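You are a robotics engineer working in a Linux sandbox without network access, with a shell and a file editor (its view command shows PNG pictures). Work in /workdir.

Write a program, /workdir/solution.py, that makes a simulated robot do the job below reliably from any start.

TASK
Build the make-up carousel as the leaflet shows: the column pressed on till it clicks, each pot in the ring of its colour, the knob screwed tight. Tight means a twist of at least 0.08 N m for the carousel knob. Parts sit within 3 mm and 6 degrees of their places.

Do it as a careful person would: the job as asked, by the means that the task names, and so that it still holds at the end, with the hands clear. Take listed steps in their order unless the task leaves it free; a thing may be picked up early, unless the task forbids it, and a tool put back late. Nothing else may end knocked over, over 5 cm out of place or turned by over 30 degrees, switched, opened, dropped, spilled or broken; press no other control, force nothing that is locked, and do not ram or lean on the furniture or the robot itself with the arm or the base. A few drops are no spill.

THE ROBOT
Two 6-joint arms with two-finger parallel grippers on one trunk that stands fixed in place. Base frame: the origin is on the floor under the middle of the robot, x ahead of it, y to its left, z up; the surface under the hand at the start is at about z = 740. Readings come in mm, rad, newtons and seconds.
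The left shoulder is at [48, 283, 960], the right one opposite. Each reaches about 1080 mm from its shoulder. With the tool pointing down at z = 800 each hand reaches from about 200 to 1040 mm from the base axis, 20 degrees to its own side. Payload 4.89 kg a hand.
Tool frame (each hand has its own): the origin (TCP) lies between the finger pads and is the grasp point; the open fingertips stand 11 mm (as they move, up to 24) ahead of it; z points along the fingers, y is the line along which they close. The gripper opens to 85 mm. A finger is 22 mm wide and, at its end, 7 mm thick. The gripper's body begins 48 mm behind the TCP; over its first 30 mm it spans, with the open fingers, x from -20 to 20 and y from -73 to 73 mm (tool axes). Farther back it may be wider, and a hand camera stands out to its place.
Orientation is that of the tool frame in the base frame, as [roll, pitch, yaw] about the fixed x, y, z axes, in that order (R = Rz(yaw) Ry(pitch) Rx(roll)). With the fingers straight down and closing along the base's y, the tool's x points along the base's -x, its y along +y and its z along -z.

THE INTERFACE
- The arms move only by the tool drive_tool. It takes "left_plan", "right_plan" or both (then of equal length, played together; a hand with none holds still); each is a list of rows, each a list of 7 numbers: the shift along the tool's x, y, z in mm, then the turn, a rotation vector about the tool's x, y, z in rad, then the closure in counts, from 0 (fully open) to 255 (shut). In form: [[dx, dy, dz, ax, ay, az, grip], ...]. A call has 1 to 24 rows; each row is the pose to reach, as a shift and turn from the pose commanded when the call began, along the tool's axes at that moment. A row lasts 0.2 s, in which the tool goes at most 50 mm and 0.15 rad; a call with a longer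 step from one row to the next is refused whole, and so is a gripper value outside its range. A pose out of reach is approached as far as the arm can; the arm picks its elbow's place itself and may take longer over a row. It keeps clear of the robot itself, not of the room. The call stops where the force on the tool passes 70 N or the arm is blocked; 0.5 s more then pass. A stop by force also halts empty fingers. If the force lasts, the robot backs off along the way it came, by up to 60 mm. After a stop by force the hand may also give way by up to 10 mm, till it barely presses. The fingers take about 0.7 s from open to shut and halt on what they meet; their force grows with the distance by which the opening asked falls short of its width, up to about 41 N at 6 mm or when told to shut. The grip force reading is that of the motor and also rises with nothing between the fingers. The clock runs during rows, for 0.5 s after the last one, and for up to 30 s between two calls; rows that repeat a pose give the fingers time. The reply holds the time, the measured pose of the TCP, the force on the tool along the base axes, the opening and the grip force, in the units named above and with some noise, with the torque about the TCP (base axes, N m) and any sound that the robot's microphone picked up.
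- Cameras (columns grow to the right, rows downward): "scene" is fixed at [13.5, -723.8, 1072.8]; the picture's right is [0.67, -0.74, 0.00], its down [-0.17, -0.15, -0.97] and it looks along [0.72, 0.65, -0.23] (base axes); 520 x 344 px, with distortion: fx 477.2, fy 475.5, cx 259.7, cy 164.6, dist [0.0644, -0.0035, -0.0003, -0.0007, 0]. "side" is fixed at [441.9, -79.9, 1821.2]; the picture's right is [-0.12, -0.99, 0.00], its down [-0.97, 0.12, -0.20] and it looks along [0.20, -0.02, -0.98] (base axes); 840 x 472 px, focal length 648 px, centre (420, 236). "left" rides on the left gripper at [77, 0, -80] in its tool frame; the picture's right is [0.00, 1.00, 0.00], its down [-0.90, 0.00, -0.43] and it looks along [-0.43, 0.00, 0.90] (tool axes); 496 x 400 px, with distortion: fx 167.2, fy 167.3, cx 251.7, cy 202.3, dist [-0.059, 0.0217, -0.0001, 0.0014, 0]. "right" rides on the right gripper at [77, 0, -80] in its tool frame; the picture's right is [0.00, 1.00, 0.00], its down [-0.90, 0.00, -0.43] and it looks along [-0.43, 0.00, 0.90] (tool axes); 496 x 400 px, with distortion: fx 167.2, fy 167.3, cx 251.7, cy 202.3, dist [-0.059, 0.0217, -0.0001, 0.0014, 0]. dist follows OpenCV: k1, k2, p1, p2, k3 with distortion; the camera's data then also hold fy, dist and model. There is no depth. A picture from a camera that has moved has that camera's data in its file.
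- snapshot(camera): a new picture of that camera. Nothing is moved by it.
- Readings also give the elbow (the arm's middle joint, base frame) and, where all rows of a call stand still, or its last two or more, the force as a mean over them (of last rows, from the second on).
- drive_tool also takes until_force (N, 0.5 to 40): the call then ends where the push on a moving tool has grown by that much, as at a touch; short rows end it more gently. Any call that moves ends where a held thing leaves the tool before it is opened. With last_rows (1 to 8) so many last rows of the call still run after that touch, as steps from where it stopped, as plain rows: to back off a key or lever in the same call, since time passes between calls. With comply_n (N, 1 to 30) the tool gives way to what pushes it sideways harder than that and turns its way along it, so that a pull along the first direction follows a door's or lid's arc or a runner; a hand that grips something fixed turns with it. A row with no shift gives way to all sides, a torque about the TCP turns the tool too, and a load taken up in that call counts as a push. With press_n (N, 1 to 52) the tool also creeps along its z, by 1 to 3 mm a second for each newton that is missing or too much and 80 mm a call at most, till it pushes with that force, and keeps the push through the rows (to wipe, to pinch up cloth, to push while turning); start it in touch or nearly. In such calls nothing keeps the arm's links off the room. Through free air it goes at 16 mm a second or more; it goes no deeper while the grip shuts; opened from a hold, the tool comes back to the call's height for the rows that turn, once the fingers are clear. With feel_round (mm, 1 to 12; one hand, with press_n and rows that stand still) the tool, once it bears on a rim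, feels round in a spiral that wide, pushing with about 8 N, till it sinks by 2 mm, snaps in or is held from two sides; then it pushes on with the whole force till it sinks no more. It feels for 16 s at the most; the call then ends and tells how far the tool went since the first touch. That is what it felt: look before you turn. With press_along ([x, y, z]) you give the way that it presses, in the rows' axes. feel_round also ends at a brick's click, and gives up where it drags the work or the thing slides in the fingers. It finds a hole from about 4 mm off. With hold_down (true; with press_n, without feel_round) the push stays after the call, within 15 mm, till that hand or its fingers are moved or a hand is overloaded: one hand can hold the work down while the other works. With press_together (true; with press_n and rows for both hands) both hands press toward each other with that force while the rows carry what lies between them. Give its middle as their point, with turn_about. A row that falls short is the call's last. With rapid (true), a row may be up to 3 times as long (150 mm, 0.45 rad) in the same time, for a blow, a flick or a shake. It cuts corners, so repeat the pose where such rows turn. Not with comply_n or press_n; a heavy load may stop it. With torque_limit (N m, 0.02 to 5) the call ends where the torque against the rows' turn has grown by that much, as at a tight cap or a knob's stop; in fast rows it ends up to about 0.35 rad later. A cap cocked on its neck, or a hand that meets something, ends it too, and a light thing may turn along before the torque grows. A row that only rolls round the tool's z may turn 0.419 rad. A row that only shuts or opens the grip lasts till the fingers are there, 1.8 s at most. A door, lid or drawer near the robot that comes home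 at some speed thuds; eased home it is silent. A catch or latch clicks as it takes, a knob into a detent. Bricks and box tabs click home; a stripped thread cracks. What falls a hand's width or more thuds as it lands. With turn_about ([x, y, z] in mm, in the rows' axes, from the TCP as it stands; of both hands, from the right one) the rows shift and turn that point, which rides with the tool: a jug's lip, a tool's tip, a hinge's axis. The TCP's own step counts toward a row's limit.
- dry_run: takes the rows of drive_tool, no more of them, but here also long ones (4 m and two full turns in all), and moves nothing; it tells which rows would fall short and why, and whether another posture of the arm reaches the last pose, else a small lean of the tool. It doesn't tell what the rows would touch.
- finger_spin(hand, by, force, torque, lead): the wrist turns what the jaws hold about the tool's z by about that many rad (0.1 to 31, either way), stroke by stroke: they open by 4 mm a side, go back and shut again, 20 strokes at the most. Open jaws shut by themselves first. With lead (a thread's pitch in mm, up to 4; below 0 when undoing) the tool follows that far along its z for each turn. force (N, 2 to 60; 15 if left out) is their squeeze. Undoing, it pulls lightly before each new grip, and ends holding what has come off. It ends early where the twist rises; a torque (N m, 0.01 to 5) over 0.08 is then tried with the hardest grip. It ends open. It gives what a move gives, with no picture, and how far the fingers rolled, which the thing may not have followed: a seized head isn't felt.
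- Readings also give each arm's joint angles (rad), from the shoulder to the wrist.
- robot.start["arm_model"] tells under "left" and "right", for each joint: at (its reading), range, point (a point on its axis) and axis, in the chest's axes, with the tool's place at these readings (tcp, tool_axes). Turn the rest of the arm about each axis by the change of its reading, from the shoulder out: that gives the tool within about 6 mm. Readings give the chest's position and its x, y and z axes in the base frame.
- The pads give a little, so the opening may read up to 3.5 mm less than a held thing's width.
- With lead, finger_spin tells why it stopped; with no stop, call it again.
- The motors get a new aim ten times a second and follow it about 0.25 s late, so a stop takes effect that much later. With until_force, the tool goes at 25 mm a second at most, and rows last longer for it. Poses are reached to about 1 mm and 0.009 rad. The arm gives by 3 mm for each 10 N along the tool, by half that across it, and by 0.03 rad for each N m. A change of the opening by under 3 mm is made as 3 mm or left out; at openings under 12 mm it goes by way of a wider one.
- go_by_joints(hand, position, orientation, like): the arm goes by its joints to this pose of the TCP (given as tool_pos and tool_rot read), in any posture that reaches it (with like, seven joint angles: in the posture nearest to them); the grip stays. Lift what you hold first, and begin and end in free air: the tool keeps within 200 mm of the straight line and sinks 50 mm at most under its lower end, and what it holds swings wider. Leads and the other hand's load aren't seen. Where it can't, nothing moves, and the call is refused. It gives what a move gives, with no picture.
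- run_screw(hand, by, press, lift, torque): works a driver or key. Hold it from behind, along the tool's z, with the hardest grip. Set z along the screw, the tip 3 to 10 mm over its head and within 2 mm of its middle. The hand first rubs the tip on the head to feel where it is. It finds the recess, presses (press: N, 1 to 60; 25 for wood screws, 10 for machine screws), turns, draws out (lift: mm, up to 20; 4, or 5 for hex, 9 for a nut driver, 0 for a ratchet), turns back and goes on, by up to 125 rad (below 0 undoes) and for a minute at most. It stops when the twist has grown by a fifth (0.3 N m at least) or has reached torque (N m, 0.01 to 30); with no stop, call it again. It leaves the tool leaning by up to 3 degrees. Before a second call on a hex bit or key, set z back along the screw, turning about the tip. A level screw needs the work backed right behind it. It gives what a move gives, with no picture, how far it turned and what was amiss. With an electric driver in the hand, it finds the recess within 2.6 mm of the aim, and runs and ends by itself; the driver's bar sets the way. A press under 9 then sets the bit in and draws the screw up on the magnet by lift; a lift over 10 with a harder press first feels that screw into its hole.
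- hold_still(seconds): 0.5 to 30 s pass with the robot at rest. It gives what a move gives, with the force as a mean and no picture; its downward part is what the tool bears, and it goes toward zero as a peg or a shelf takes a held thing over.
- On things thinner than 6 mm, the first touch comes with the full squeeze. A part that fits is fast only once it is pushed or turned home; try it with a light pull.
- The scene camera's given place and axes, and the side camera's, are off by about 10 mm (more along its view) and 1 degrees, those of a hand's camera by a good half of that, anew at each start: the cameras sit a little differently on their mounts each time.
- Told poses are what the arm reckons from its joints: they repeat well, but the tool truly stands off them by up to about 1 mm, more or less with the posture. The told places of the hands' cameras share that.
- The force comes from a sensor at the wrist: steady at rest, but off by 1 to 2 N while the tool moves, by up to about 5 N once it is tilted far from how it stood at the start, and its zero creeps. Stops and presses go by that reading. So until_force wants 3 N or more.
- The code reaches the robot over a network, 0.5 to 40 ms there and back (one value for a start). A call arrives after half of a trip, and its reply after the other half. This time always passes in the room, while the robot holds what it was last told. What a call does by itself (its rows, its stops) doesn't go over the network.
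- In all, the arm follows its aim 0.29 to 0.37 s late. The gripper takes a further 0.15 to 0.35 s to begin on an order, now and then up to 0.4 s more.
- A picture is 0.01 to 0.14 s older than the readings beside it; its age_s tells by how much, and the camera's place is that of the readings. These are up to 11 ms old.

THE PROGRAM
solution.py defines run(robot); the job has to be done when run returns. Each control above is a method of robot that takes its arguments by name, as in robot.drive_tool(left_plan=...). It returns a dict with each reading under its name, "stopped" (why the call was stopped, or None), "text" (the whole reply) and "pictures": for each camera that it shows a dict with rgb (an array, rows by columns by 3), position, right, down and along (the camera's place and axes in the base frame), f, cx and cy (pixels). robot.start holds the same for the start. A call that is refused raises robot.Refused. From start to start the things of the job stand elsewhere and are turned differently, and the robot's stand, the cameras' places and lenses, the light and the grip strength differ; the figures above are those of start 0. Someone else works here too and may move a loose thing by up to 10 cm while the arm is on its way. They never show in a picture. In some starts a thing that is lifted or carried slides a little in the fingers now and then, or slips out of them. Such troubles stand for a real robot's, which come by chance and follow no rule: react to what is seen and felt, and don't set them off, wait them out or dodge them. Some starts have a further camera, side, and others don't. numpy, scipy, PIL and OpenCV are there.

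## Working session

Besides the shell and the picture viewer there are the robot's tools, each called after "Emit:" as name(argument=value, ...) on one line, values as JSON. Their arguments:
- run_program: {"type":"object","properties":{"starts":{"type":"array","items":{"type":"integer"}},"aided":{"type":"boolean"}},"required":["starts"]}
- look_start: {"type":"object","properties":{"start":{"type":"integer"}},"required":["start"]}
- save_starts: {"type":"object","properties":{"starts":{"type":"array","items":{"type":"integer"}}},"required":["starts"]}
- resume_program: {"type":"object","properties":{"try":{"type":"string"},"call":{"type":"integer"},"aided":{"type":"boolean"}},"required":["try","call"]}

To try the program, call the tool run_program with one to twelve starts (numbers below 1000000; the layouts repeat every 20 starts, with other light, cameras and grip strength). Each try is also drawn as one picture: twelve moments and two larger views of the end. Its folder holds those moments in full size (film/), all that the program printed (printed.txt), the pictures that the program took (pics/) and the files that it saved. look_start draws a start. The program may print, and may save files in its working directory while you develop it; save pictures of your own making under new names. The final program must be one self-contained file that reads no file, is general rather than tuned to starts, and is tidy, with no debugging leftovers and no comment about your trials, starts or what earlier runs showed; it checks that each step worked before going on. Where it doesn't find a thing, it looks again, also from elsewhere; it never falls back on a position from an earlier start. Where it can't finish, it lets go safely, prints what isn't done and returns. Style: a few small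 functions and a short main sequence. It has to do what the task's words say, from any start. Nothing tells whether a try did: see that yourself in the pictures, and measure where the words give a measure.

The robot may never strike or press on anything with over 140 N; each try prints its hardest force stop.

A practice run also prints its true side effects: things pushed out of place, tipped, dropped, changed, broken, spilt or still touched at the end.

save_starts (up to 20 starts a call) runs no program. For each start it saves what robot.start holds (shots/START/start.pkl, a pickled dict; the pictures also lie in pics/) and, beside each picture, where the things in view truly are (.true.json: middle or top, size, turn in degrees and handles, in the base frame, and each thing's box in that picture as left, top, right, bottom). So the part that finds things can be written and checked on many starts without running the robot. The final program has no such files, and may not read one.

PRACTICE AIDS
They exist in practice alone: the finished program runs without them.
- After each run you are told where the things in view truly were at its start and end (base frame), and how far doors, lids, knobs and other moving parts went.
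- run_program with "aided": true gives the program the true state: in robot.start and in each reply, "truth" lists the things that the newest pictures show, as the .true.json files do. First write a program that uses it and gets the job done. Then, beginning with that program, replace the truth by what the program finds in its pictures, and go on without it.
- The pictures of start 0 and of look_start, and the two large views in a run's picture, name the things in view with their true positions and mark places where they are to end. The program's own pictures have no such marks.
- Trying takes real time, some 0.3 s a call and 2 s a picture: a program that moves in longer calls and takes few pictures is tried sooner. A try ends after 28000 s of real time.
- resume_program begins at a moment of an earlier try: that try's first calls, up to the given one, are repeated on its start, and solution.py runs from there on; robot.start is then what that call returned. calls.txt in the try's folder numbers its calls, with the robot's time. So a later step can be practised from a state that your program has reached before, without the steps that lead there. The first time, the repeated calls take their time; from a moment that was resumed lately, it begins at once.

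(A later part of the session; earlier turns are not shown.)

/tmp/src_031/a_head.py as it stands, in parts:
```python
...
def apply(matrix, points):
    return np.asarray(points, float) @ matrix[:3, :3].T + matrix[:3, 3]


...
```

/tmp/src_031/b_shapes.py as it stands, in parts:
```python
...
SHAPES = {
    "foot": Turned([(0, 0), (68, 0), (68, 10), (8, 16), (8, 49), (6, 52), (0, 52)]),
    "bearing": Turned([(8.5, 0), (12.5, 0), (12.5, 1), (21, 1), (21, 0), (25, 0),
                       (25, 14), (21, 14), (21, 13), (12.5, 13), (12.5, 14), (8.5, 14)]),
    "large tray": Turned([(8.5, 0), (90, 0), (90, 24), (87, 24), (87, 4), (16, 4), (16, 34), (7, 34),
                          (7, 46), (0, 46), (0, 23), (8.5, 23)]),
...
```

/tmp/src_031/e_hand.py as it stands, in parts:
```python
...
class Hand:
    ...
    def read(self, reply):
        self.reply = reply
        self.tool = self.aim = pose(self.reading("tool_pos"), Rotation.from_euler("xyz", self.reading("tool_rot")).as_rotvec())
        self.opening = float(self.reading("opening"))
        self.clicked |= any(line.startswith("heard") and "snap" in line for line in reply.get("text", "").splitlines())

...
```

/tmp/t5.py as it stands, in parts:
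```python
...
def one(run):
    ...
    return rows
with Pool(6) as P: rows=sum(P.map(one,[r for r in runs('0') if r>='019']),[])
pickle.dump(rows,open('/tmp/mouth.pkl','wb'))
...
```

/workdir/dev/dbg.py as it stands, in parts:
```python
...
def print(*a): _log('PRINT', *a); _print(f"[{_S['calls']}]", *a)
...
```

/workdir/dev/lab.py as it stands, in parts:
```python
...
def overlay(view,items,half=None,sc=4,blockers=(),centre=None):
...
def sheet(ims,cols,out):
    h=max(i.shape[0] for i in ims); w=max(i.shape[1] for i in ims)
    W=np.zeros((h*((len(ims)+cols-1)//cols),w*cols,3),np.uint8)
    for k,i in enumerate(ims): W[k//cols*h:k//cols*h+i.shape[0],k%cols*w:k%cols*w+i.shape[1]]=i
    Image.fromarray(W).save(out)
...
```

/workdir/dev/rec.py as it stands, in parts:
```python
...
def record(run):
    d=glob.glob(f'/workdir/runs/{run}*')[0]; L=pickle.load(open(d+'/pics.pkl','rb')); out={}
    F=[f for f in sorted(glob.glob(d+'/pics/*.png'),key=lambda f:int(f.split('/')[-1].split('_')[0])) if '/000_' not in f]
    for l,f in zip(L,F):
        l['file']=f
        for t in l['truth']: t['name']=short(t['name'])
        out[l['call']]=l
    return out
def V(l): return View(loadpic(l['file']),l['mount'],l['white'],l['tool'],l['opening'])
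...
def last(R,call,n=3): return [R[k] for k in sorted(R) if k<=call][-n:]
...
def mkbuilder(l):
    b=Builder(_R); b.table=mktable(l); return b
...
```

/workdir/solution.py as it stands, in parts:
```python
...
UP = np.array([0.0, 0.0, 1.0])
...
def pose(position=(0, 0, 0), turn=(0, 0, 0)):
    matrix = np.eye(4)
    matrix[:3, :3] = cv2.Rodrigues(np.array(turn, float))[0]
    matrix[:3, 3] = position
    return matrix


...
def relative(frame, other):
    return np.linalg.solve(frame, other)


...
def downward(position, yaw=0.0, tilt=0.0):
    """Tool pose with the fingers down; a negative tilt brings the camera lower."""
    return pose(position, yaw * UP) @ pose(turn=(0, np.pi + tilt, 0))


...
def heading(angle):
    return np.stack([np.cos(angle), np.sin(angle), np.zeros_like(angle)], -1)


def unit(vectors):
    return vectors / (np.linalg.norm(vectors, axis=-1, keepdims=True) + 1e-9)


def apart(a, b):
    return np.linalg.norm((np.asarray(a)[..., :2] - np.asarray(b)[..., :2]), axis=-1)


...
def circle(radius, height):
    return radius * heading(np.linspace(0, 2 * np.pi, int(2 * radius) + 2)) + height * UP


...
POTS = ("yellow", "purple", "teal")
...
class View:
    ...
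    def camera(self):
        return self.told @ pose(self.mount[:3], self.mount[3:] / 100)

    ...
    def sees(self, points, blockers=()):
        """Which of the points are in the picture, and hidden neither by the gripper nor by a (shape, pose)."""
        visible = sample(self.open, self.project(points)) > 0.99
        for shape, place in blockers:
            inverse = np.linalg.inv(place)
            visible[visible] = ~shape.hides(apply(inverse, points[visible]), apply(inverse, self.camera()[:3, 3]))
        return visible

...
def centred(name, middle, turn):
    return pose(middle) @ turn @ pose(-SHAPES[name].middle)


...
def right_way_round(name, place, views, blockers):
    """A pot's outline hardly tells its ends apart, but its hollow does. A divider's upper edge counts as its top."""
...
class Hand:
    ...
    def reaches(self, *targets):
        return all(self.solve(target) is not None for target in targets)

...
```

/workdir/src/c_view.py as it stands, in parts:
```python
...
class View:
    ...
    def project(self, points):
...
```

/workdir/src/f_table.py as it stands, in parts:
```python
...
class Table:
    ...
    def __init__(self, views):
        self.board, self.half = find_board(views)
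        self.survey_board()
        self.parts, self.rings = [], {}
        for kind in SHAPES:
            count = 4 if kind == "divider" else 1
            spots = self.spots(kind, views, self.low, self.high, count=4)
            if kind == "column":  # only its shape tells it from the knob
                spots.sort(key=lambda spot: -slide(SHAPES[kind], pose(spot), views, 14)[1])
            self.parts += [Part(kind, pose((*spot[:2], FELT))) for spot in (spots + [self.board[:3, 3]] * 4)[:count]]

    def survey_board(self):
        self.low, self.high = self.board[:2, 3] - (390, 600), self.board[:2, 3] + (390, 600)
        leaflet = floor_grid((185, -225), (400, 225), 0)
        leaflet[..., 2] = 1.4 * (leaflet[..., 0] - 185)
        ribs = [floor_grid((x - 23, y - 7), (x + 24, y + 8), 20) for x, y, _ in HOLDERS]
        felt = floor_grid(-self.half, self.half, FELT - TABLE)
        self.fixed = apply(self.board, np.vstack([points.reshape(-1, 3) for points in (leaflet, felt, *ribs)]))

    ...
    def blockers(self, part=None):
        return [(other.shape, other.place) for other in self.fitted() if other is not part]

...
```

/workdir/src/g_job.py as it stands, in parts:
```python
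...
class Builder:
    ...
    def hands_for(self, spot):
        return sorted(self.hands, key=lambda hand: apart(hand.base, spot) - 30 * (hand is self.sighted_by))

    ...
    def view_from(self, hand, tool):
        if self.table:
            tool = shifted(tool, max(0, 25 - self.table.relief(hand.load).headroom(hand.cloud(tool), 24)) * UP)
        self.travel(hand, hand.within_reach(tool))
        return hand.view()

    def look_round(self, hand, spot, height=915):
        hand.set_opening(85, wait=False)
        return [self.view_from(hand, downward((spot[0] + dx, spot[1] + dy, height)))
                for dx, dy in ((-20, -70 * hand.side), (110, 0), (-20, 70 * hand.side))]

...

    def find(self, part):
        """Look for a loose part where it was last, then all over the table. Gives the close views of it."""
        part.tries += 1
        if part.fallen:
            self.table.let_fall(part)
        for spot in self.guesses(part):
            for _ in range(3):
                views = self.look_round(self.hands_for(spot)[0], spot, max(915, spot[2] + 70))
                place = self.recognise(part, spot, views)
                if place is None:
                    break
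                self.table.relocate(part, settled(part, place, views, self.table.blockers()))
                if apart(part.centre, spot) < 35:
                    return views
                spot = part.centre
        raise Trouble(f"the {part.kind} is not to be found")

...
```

```bash
cd /workdir; grep -a tightened runs/033*/log.txt | cut -c1-150; grep -a -c "snap'" runs/033*/log.txt; grep -a -i "crack\|thud" runs/033*/log.txt | cut -c1-170; awk -F'[][ ]+' '$2>=370' runs/033_start314/log.txt | cut -c1-175 | head -90
```

```text
runs/033_start310/log.txt:[ 442 1001.0] tightened True 0.24 yaw -0.03 helper 27.5 [-5.9  0.6  4.1]
runs/033_start311/log.txt:[ 426  925.9] tightened True 0.3 yaw -0.08 helper 27.8 [ 1.7 -1.3  0.6]
runs/033_start312/log.txt:[ 431  953.3] tightened True 0.25 yaw -0.13 helper 27.1 [ 3.6 -2.9 -1. ]
runs/033_start313/log.txt:[ 453  996.6] tightened True 0.2 yaw -0.08 helper 27.6 [-0.7  1.2  0. ]
runs/033_start314/log.txt:[ 420  931.5] tightened True 0.25 yaw -0.06 helper 27.7 [-5.5  1.7  3. ]
runs/033_start315/log.txt:[ 473 1024.8] tightened True 0.35 yaw -0.07 helper 27.2 [-2.7 -1.1 -3.3]
runs/033_start316/log.txt:[ 461 1029.5] tightened True 0.25 yaw -0.02 helper 27.6 [ 1.8 -3.8  2.8]
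runs/033_start317/log.txt:[ 430  976.3] tightened True 0.14 yaw -0.07 helper 27.6 [-3.3  0.4  0.4]
runs/033_start318/log.txt:[ 406  888.3] tightened True 0.23 yaw -0.07 helper 27.7 [ 1.5 -2.1  2. ]
runs/033_start319/log.txt:[ 474 1111.9] tightened True 0.25 yaw -0.07 helper 27.6 [-0.5 -0.5  0.3]
runs/033_start310/log.txt:1
runs/033_start311/log.txt:1
runs/033_start312/log.txt:1
runs/033_start313/log.txt:1
runs/033_start314/log.txt:1
runs/033_start315/log.txt:1
runs/033_start316/log.txt:1
runs/033_start317/log.txt:1
runs/033_start318/log.txt:1
runs/033_start319/log.txt:1
runs/033_start317/log.txt:[  77  152.7]    reply drive_tool ['heard: thud', 'stopped in row 13 (left hand): the held thing left the tool; the commanded pose is now the me
[ 373  672.4] picked left knob at [549.5 241.4 763.5] lean 0.0 open 31.1 steep 0 F [1.6 0.  0.8]
[ 376  680.5] lowered gap 0.3 goal [578.1 -96.7 946. ] off [-0.5  0.2] F [ 1.7 -0.3  1.1]
[ 377  701.7]    reply finger_spin ['fingers rolled: 6.283', 'strokes: 3']
[ 379  709.1] spun False [577.1 -96.5 983.6] [ 2.2 -0.2  0.3]
[ 387  718.6] sighted left small tray at [577.9 -96.8 912. ] lean 0.0 turn -175.6 [0.64, 0.85, 0.67]
[ 387  718.6] checked True knob at [577.9 -96.8 960.2] lean 0.0 [0.51, 0.69, 0.56]
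[ 394  732.1] sighted right small tray at [578.4 -95.9 912. ] lean 0.0 turn -175.5 [0.59, 0.81, 0.64]
[ 396  740.0] helper swung [ 0.2 -0.2  0.   2.6  0.8 -1.3  0. ]
[ 403  802.2]    reply finger_spin ['fingers rolled: 10.001', 'strokes: 5']
[ 404  804.3] spun False [578.4 -97.5 975. ] [ 1.7 -0.1 -0.2]
[ 405  848.6]    reply finger_spin ['fingers rolled: 10.001', 'strokes: 5']
[ 406  850.7] spun False [577.8 -97.  975.1] [ 1.8 -0.8 -0.1]
[ 407  894.6]    reply finger_spin ['fingers rolled: 10.001', 'strokes: 5']
[ 408  896.7] spun False [578.  -96.6 974.6] [ 1.8 -0.4 -0.1]
[ 409  913.4]    reply finger_spin ['fingers rolled: 1.466', 'strokes: 3', 'stopped: the twist at the wrist rose to the torque asked for']
[ 410  917.5] spun True [577.9 -96.3 974.7] [ 1.  -0.6  0.8]
[ 420  931.5] tightened True 0.25 yaw -0.06 helper 27.7 [-5.5  1.7  3. ]
[ 431  954.3] sighted left small tray at [577.3 -96.7 912. ] lean 0.0 turn 167.5 [0.6, 0.78, 0.71]
[ 431  954.3] checked True knob at [577.3 -96.7 953.5] lean 0.0 [0.52, 0.66, 0.6]
[ 437  961.2] sighted left small tray at [577.3 -96.9 912. ] lean 0.0 turn 166.7 [0.57, 0.81, 0.7]
[ 437  961.2] checked False yellow at [607.5 -64.9 911. ] lean 0.0 [0.2, 0.21, 0.21]
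[ 437  961.2] PRINT Trouble: the yellow doesn't sit right.
[ 443  968.6] sighted left small tray at [577.2 -96.8 912. ] lean 0.0 turn 166.8 [0.56, 0.83, 0.67]
[ 443  968.6] checked False purple at [ 590.  -138.9  915. ] lean 0.0 [0.1, 0.1, 0.05]
[ 443  968.6] PRINT Trouble: the purple doesn't sit right.
[ 449  975.6] sighted left small tray at [577.3 -96.8 912. ] lean 0.0 turn 166.8 [0.55, 0.78, 0.63]
[ 449  975.6] checked False teal at [534.5 -86.8 908. ] lean 0.0 [0.23, 0.08, 0.18]
[ 449  975.6] PRINT Trouble: the teal doesn't sit right.
[ 449  975.6] ==== fit yellow
[ 456  989.5] found yellow at [603.1 -67.2 917.9] lean 73.7 [0.72, 0.81, 0.3]
[ 456  989.5] move aside yellow [660.7  87.3 748. ]
[ 461 1025.5] picked right yellow at [603.3 -67.  918.2] lean 74.0 open 40.9 steep 34 F [-0.2  0.6  0.2]
[ 464 1034.4] lowered gap 2.0 goal [680.7  87.5 769. ] off [-0.2 -0.3] F [ 0.1 -0.5  1. ]
[ 473 1052.3] found yellow at [660.3  71.6 769.8] lean 90.4 [0.89, 0.69, 0.84]
[ 473 1052.3] move aside yellow [660.7  87.3 748. ]
[ 479 1069.8] picked left yellow at [660.3  71.6 769.6] lean 90.4 open 42.0 steep 30 F [ 1.  -1.8 -0.4]
[ 483 1082.2] lowered gap -1.1 goal [660.7  87.3 748. ] off [-0.5 -0. ] F [ 0.7 -2.   1.2]
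[ 491 1095.1] found yellow at [659.   87.1 770.3] lean 178.7 [0.88, 0.72, 0.81]
[ 491 1095.1] move aside yellow [659.   87.1 748. ]
[ 496 1109.2] picked left yellow at [659.4  87.3 769. ] lean 179.3 open 41.7 steep 30 F [1.1 1.3 2. ]
[ 499 1118.2] lowered gap 0.9 goal [677.7  94.2 769. ] off [0.3 0.5] F [ 0.8 -2.1  0.4]
[ 507 1130.9] found yellow at [656.8  85.9 770.3] lean 93.7 [0.91, 0.78, 0.71]
[ 507 1130.9] move aside yellow [660.7  87.3 748. ]
[ 512 1143.7] picked left yellow at [657.8  86.2 768.5] lean 90.2 open 41.7 steep 61 F [ 0.6 -1.7 -0.2]
[ 515 1152.9] lowered gap -1.0 goal [660.7  87.3 748. ] off [0.4 0. ] F [0.9 0.8 2.4]
[ 517 1155.9] PRINT Trouble: the yellow doesn't stay upright.
[ 517 1155.9] ==== fit purple
[ 524 1169.2] found purple at [ 599.8 -137.9  915.7] lean 88.8 [0.25, 0.35, 0.55]
[ 524 1169.2] move aside purple [ 683.4 -263.1  748. ]
[ 529 1209.7] picked right purple at [ 599.9 -137.5  915.1] lean 88.4 open 33.9 steep 45 F [-0.4  0.2 -0.5]
[ 533 1220.1] lowered gap 3.6 goal [ 683.4 -263.1  748. ] off [0.5 0.4] F [-1.6  0.8  2.2]
[ 541 1232.1] found purple at [ 691.8 -260.9  772. ] lean 0.0 [0.76, 0.84, 0.77]
[ 547 1242.5] sighted right small tray at [577.8 -95.  912. ] lean 0.0 turn 167.8 [0.63, 0.78, 0.7]
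[ 552 1251.7] picked right purple at [ 692.2 -260.7  772. ] lean 0.0 open 33.6 steep 0 F [ 0.4 -0.6  0.2]
[ 555 1258.2] turned by 0.0 now 167.8 at [577.8 -95.  912. ] lean 0.0
[ 558 1267.4] lowered gap -0.4 goal [ 591.2 -136.9  891. ] off [-0.1  0.1] F [0.1 0.1 1.2]
[ 566 1278.7] sighted right small tray at [577.7 -95.1 912. ] lean 0.0 turn 167.8 [0.66, 0.83, 0.7]
[ 566 1278.7] checked True purple at [ 591.2 -137.   915. ] lean 0.0 [0.59, 0.72, 0.63]
[ 566 1278.7] ==== fit teal
[ 572 1287.3] found teal at [537.1 -93.9 921.1] lean 72.9 [0.72, 0.59, 0.77]
[ 572 1287.3] move aside teal [436.6  60.5 740. ]
[ 572 1287.3] PRINT Trouble: there is no room to grip the teal.
[ 579 1322.2] sighted left small tray at [577.3 -96.1 912. ] lean 0.0 turn 167.5 [0.66, 0.84, 0.69]
[ 579 1322.2] checked True purple at [ 590.5 -138.1  915. ] lean 0.0 [0.63, 0.68, 0.69]
[ 579 1322.2] ==== fit teal
[ 586 1336.3] found teal at [537.1 -94.  920.9] lean 72.7 [0.75, 0.53, 0.76]
[ 586 1336.3] move aside teal [436.6  60.5 740. ]
[ 591 1378.1] nudged teal True [array([ 429.1,  479.4, 1049.3]), array([ 522.6, -102.3, 1009. ])]
[ 591 1378.1] PRINT Trouble: there is no room to grip the teal.
[ 600 1395.2] sighted left small tray at [577.  -97.3 912. ] lean 0.0 turn -130.5 [0.67, 0.81, 0.65]
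[ 600 1395.2] checked True purple at [ 620.2 -105.3  915. ] lean 0.0 [0.6, 0.54, 0.4]
[ 600 1395.2] ==== fit teal
[ 613 1440.6] found teal at [ 548.5 -129.8  909.4] lean 0.5 [0.64, 0.75, 0.76]
[ 613 1440.6] ==== fit yellow
[ 620 1476.5] found yellow at [659.7  87.  770.2] lean 179.0 [0.89, 0.73, 0.82]
[ 620 1476.5] move aside yellow [659.7  87.  748. ]
[ 626 1493.9] picked left yellow at [659.6  87.3 770. ] lean 179.9 open 40.3 steep 45 F [1.9 1.7 2.2]
[ 630 1505.7] lowered gap 0.3 goal [639.8  88.3 769. ] off [ 0.3 -0. ] F [2.3 0.9 3.7]
[ 638 1518.0] found yellow at [660.   84.6 770.6] lean 93.8 [0.88, 0.76, 0.82]
[ 638 1518.0] move aside yellow [660.7  87.3 748. ]
[ 643 1531.8] picked left yellow at [660.   84.7 770.6] lean 93.8 open 41.2 steep 11 F [2.2 0.  1.6]
[ 646 1538.0] lowered gap 2.7 goal [640.7  87.5 769. ] off [0.1 0.4] F [2.3 0.3 2.5]
[ 654 1549.7] found yellow at [662.8  89.  770.2] lean 93.4 [0.91, 0.79, 0.87]
[ 654 1549.7] move aside yellow [662.8  89.  748. ]
[ 660 1567.8] picked left yellow at [663.   89.  769.3] lean 91.8 open 42.0 steep 35 F [ 0.9 -2.2  0.3]
[ 664 1579.9] lowered gap -0.4 goal [662.8  89.  748. ] off [-0.4 -0.2] F [ 1.  -1.1  1.5]
[ 672 1592.6] found yellow at [660.7  88.7 768. ] lean 0.0 [0.86, 0.85, 0.9]
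[ 678 1603.4] sighted left small tray at [577.  -97.4 912. ] lean 0.0 turn -130.3 [0.65, 0.8, 0.67]
[ 683 1615.6] picked left yellow at [660.9  88.6 768. ] lean 0.0 open 41.7 steep 0 F [1.9 0.4 1.2]
[ 685 1619.4] turned by -0.3 now -130.6 at [577.  -97.4 912. ] lean 0.0
```

```bash
cd /workdir; ls runs/033_start314/film; sed -n '394,432p' runs/033_start314/calls.txt | tr '\n' ';' | sed 's/ s drive_tool//g'; cat > /tmp/t7.py <<'E'
exec(open('/workdir/dev/rec.py').read())
ims=[]; R=record('033_start314')
for call in (394,431):
    for l in last(R,call):
        v=V(l); p=[p for k,p,f in l['parts'] if k=='small tray'][0]
        ims.append(overlay(v,[],half=110,sc=2,centre=v.project(apply(p,(0,0,30)))))
sheet(ims,3,'/workdir/v.png')
E
python3 /tmp/t7.py
```

```text
00_0s.png
01_48s.png
02_105s.png
03_152s.png
04_245s.png
05_341s.png
06_529s.png
07_740s.png
08_946s.png
09_1137s.png
10_1409s.png
11_1646s.png
394 732.1 s snapshot;395 735.8;396 740.0 s go_by_joints;397 741.9;398 747.2;399 748.5;400 750.0;401 754.4;402 757.7;403 802.2 s finger_spin;404 804.3;405 848.6 s finger_spin;406 850.7;407 894.6 s finger_spin;408 896.7;409 913.4 s finger_spin;410 917.5;411 919.7;412 921.0;413 922.3;414 923.6;415 925.0;416 926.3;417 927.6;418 928.9;419 930.2;420 931.5;421 932.8;422 937.4;423 938.9;424 941.6;425 945.7 s go_by_joints;426 950.3;427 950.3 s snapshot;428 952.3;429 952.3 s snapshot;430 954.3;431 954.3 s snapshot;432 956.8;
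```

View /workdir/v.png

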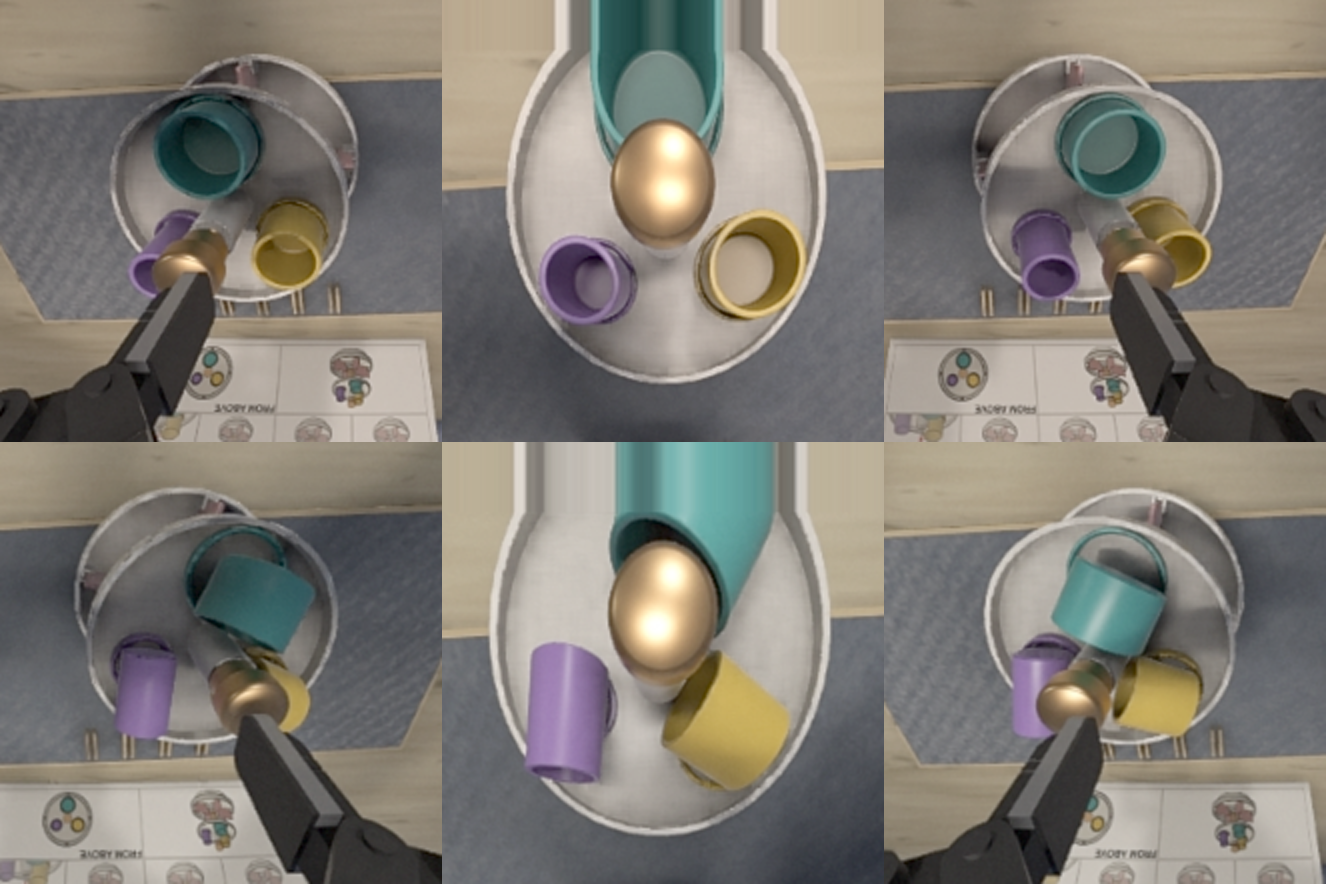

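View /workdir/runs/033_start314/film.png

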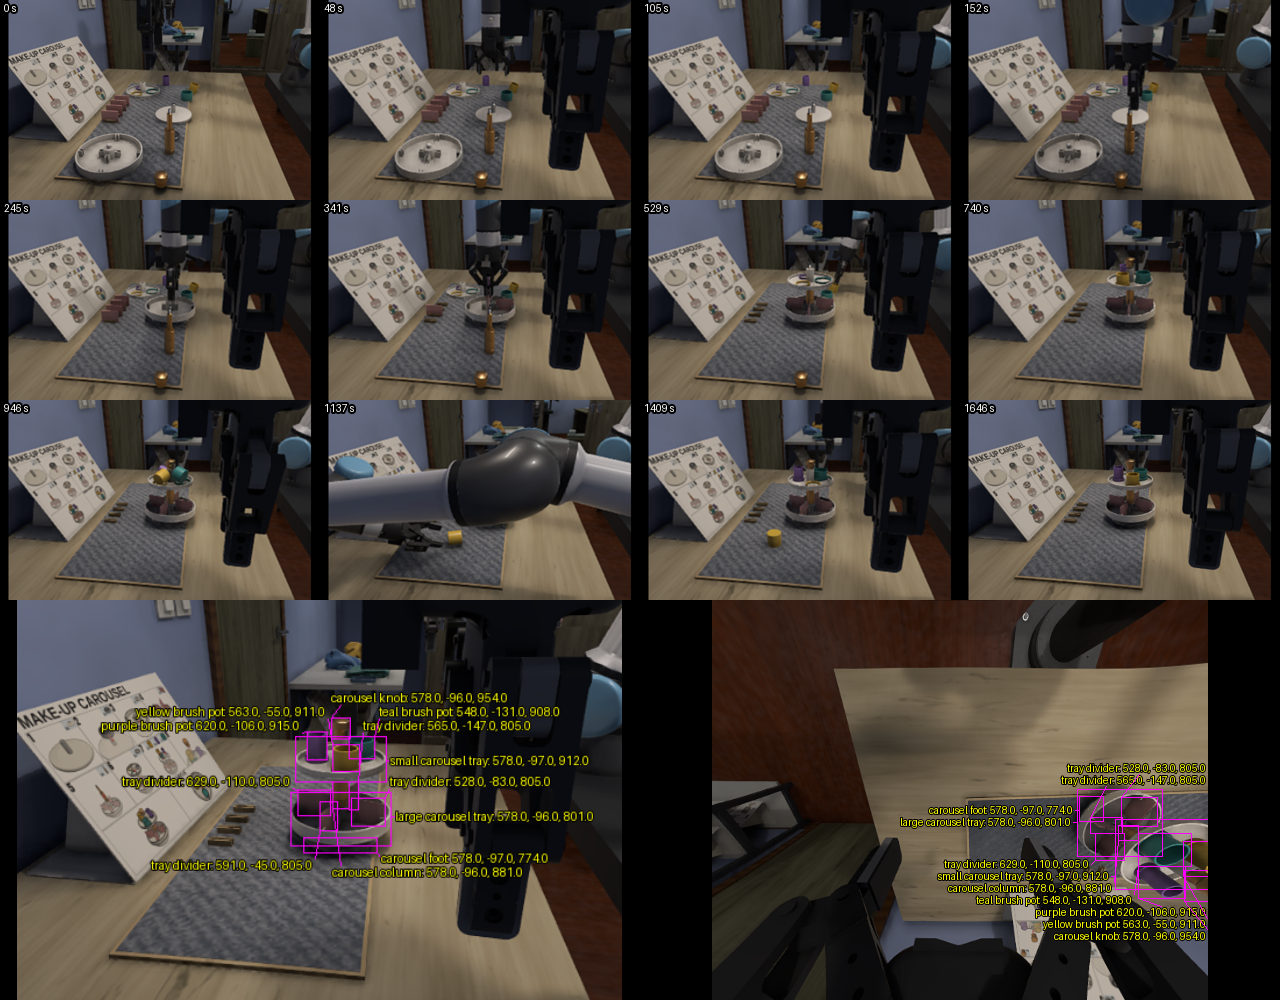

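```bash
cd /workdir; cat > /tmp/t8.py <<'E'
src=open('/tmp/t5.py').read(); exec(src[:src.index('with Pool')])
for r in one('033_start314'):
    if r[3]>30: print(r)
ims=[]; R=record('033_start314')
for call in (473,507,654):
    nxt=R[min(k for k in R if k>call)]; place=[p for k,p,f in nxt['parts'] if k=='yellow'][0]
    for l in last(R,call): ims.append(overlay(V(l),[(SHAPES['yellow'],place)],half=36,sc=4))
sheet(ims,3,'/workdir/v.png')
E
python3 /tmp/t8.py | sed 's/np.float64//g'
```

```text
('033_start314', 456, 'yellow', 74, [None, None, ((0.66), 48, 0.29, -0.178, 0.477)], [None, None, None])
('033_start314', 473, 'yellow', 90, [None, None, None], [((0.29), 48, 0.76, 0.107, 0.128), None, ((0.3), 48, 0.76, 0.123, 0.196)])
('033_start314', 491, 'yellow', 179, [None, None, None], [((0.88), 48, 0.7, -0.121, 0.071), ((0.99), 48, 0.34, -0.167, 0.038), ((0.85), 48, 0.72, -0.131, 0.029)])
('033_start314', 507, 'yellow', 94, [None, None, None], [((0.4), 48, 0.85, 0.122, 0.134), None, ((0.22), 48, 0.54, 0.037, 0.167)])
('033_start314', 524, 'purple', 89, [None, None, None], [((0.4), 48, -0.01, -0.001, 0.279), None, ((0.43), 48, 0.01, -0.088, 0.26)])
('033_start314', 572, 'teal', 73, [None, ((0.3), 48, 0.85, 0.647, 0.315), None], [((0.35), 44, 0.71, 0.107, 0.13), None, None])
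('033_start314', 586, 'teal', 73, [None, ((0.35), 48, 0.68, 0.703, 0.472), None], [((0.29), 48, 0.65, 0.043, 0.11), None, None])
('033_start314', 620, 'yellow', 179, [None, None, None], [((0.88), 48, 0.67, -0.136, 0.065), ((0.99), 48, 0.33, -0.163, 0.038), ((0.86), 48, 0.74, -0.125, 0.03)])
('033_start314', 638, 'yellow', 94, [None, None, None], [((0.32), 48, 0.53, -0.068, 0.09), None, ((0.39), 48, 0.68, 0.026, 0.075)])
('033_start314', 654, 'yellow', 93, [None, None, None], [((0.33), 48, 0.53, -0.071, 0.084), None, ((0.37), 48, 0.7, 0.015, 0.066)])
```

View /workdir/v.png

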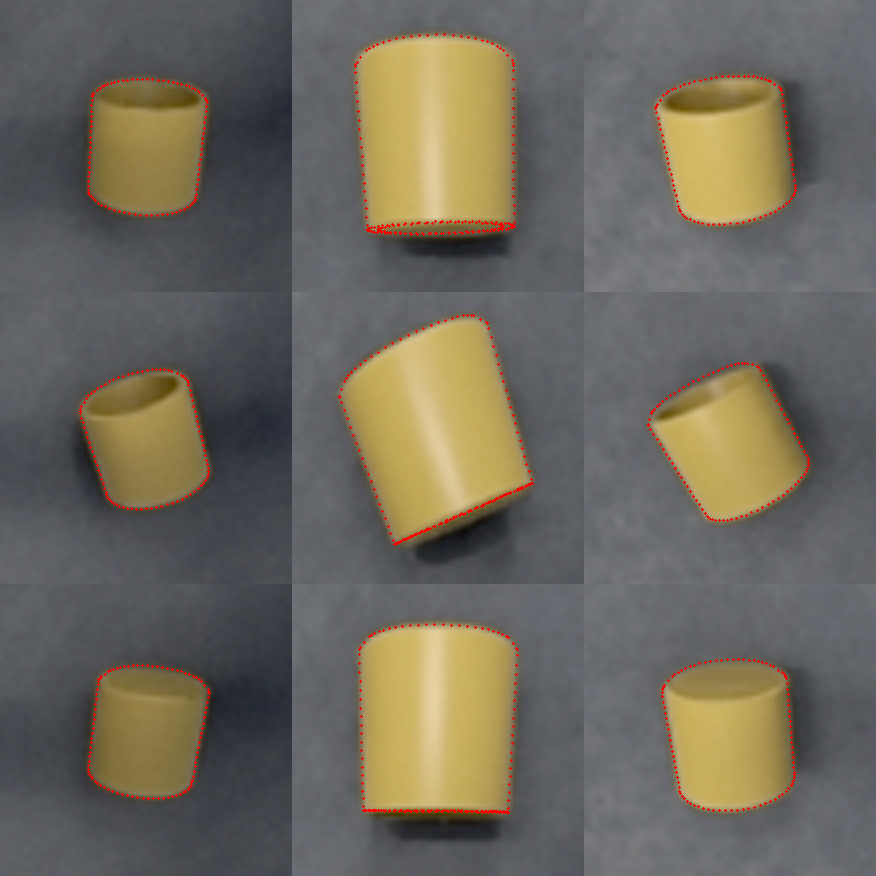

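```bash
cd /workdir; python3 - <<'E'
def sub(f,a,b):
    s=open(f).read(); assert s.count(a)==1,(f,a,s.count(a)); open(f,'w').write(s.replace(a,b))
f='src/g_job.py'
sub(f,'''    def find(self, part):
''','''    def look_into(self, hand, pot, views):
        """Look at the nearer end of a pot that lies on its side, to tell its mouth from its bottom."""
        yaw = np.arctan(pot.place[1, 2] / (pot.place[0, 2] or 1e-9))
        view = self.view_from(hand, downward(pot.centre - 70 * heading(yaw) + 75 * UP, yaw))
        pot.place = right_way_round(pot.kind, pot.place, views + [view], self.table.blockers())

    def find(self, part):
''')
sub(f,'''                views = self.look_round(self.hands_for(spot)[0], spot, max(915, spot[2] + 70))
''','''                hand = self.hands_for(spot)[0]
                views = self.look_round(hand, spot, max(915, spot[2] + 70))
''')
sub(f,'''                if apart(part.centre, spot) < 35:
''','''                if apart(part.centre, spot) < 35:
                    if part.kind in POTS and abs(part.place[2, 2]) < 0.6:
                        self.look_into(hand, part, views)
''')
f='src/f_table.py'
sub(f,"        self.survey_board()\n","        self.map_board()\n")
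sub(f,"    def survey_board(self):\n",'    def map_board(self):\n        """Note the area to search, and points on what stays put: the leaflet, the felt and the holders."""\n')
E
sed -i 's/survey_board/map_board/' dev/*.py; dev/build.sh final; grep -n -i -E "debug|open\(|pickle|truth|start [0-9]|trial|earlier run|import " solution.py; awk 'length>135' solution.py | wc -l; python3 - <<'E'
import ast,re
s=open('/workdir/solution.py').read(); t=ast.parse(s)
names=[n.name for n in ast.walk(t) if isinstance(n,(ast.FunctionDef,ast.ClassDef))]+[x.id for n in t.body if isinstance(n,ast.Assign) for x in n.targets if isinstance(x,ast.Name)]
print('unused:',[n for n in names if len(re.findall(r'\b'+n+r'\b',s))<2 and not n.startswith('__')])
print('longest:',sorted(((n.end_lineno-n.lineno+1,n.name) for n in ast.walk(t) if isinstance(n,ast.FunctionDef)),reverse=True)[:6])
E
cat > /tmp/t9.py <<'E'
exec(open('/workdir/dev/rec.py').read())
# geometry check of the extra look: facing and visibility for a pot lying in any direction
R=record('033_start314'); l=R[473]; v=V(l); sh=SHAPES['yellow']; cam=relative(v.tool,v.told); b=mkbuilder(l)
for a in np.arange(0,6.28,0.6):
    place=centred('yellow',(660,80,769),pose(turn=np.pi/2*heading(a)))
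    yaw=np.arctan(place[1,2]/(place[0,2] or 1e-9)); tool=downward(apply(place,sh.middle)-70*heading(yaw)+75*UP,yaw)
    v.tool,v.told=tool,tool@cam
    for way in (place,place@pose(2*sh.middle,(np.pi,0,0))):
        top=apply(way,sh.height*UP); f=unit(v.camera()[:3,3]-top)@way[:3,2]
        if f>0: print(round(a,1),'facing %.2f'%f,'seen %.2f'%v.sees(apply(way,circle(15,sh.height))).mean(),[h.reaches(tool) for h in b.hands])
E
python3 /tmp/t9.py
```

```text
1514 solution.py
6:import functools
7:import itertools
9:import cv2
10:import numpy as np
11:from scipy.optimize import least_squares
12:from scipy.spatial.transform import Rotation
3
unused: []
longest: [(32, 'refine'), (26, 'screw_tight'), (23, 'likely_spots'), (23, 'fallen_rests'), (22, 'fetch'), (20, 'sight')]
0.0 facing 0.64 seen 1.00 [True, True]
0.6 facing 0.64 seen 1.00 [True, True]
1.2 facing 0.64 seen 1.00 [True, True]
1.8 facing 0.64 seen 1.00 [True, True]
2.4 facing 0.64 seen 1.00 [True, True]
3.0 facing 0.64 seen 1.00 [True, True]
3.6 facing 0.64 seen 1.00 [True, True]
4.2 facing 0.64 seen 1.00 [True, True]
4.8 facing 0.64 seen 1.00 [True, True]
5.4 facing 0.64 seen 1.00 [True, True]
6.0 facing 0.64 seen 1.00 [True, True]
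```

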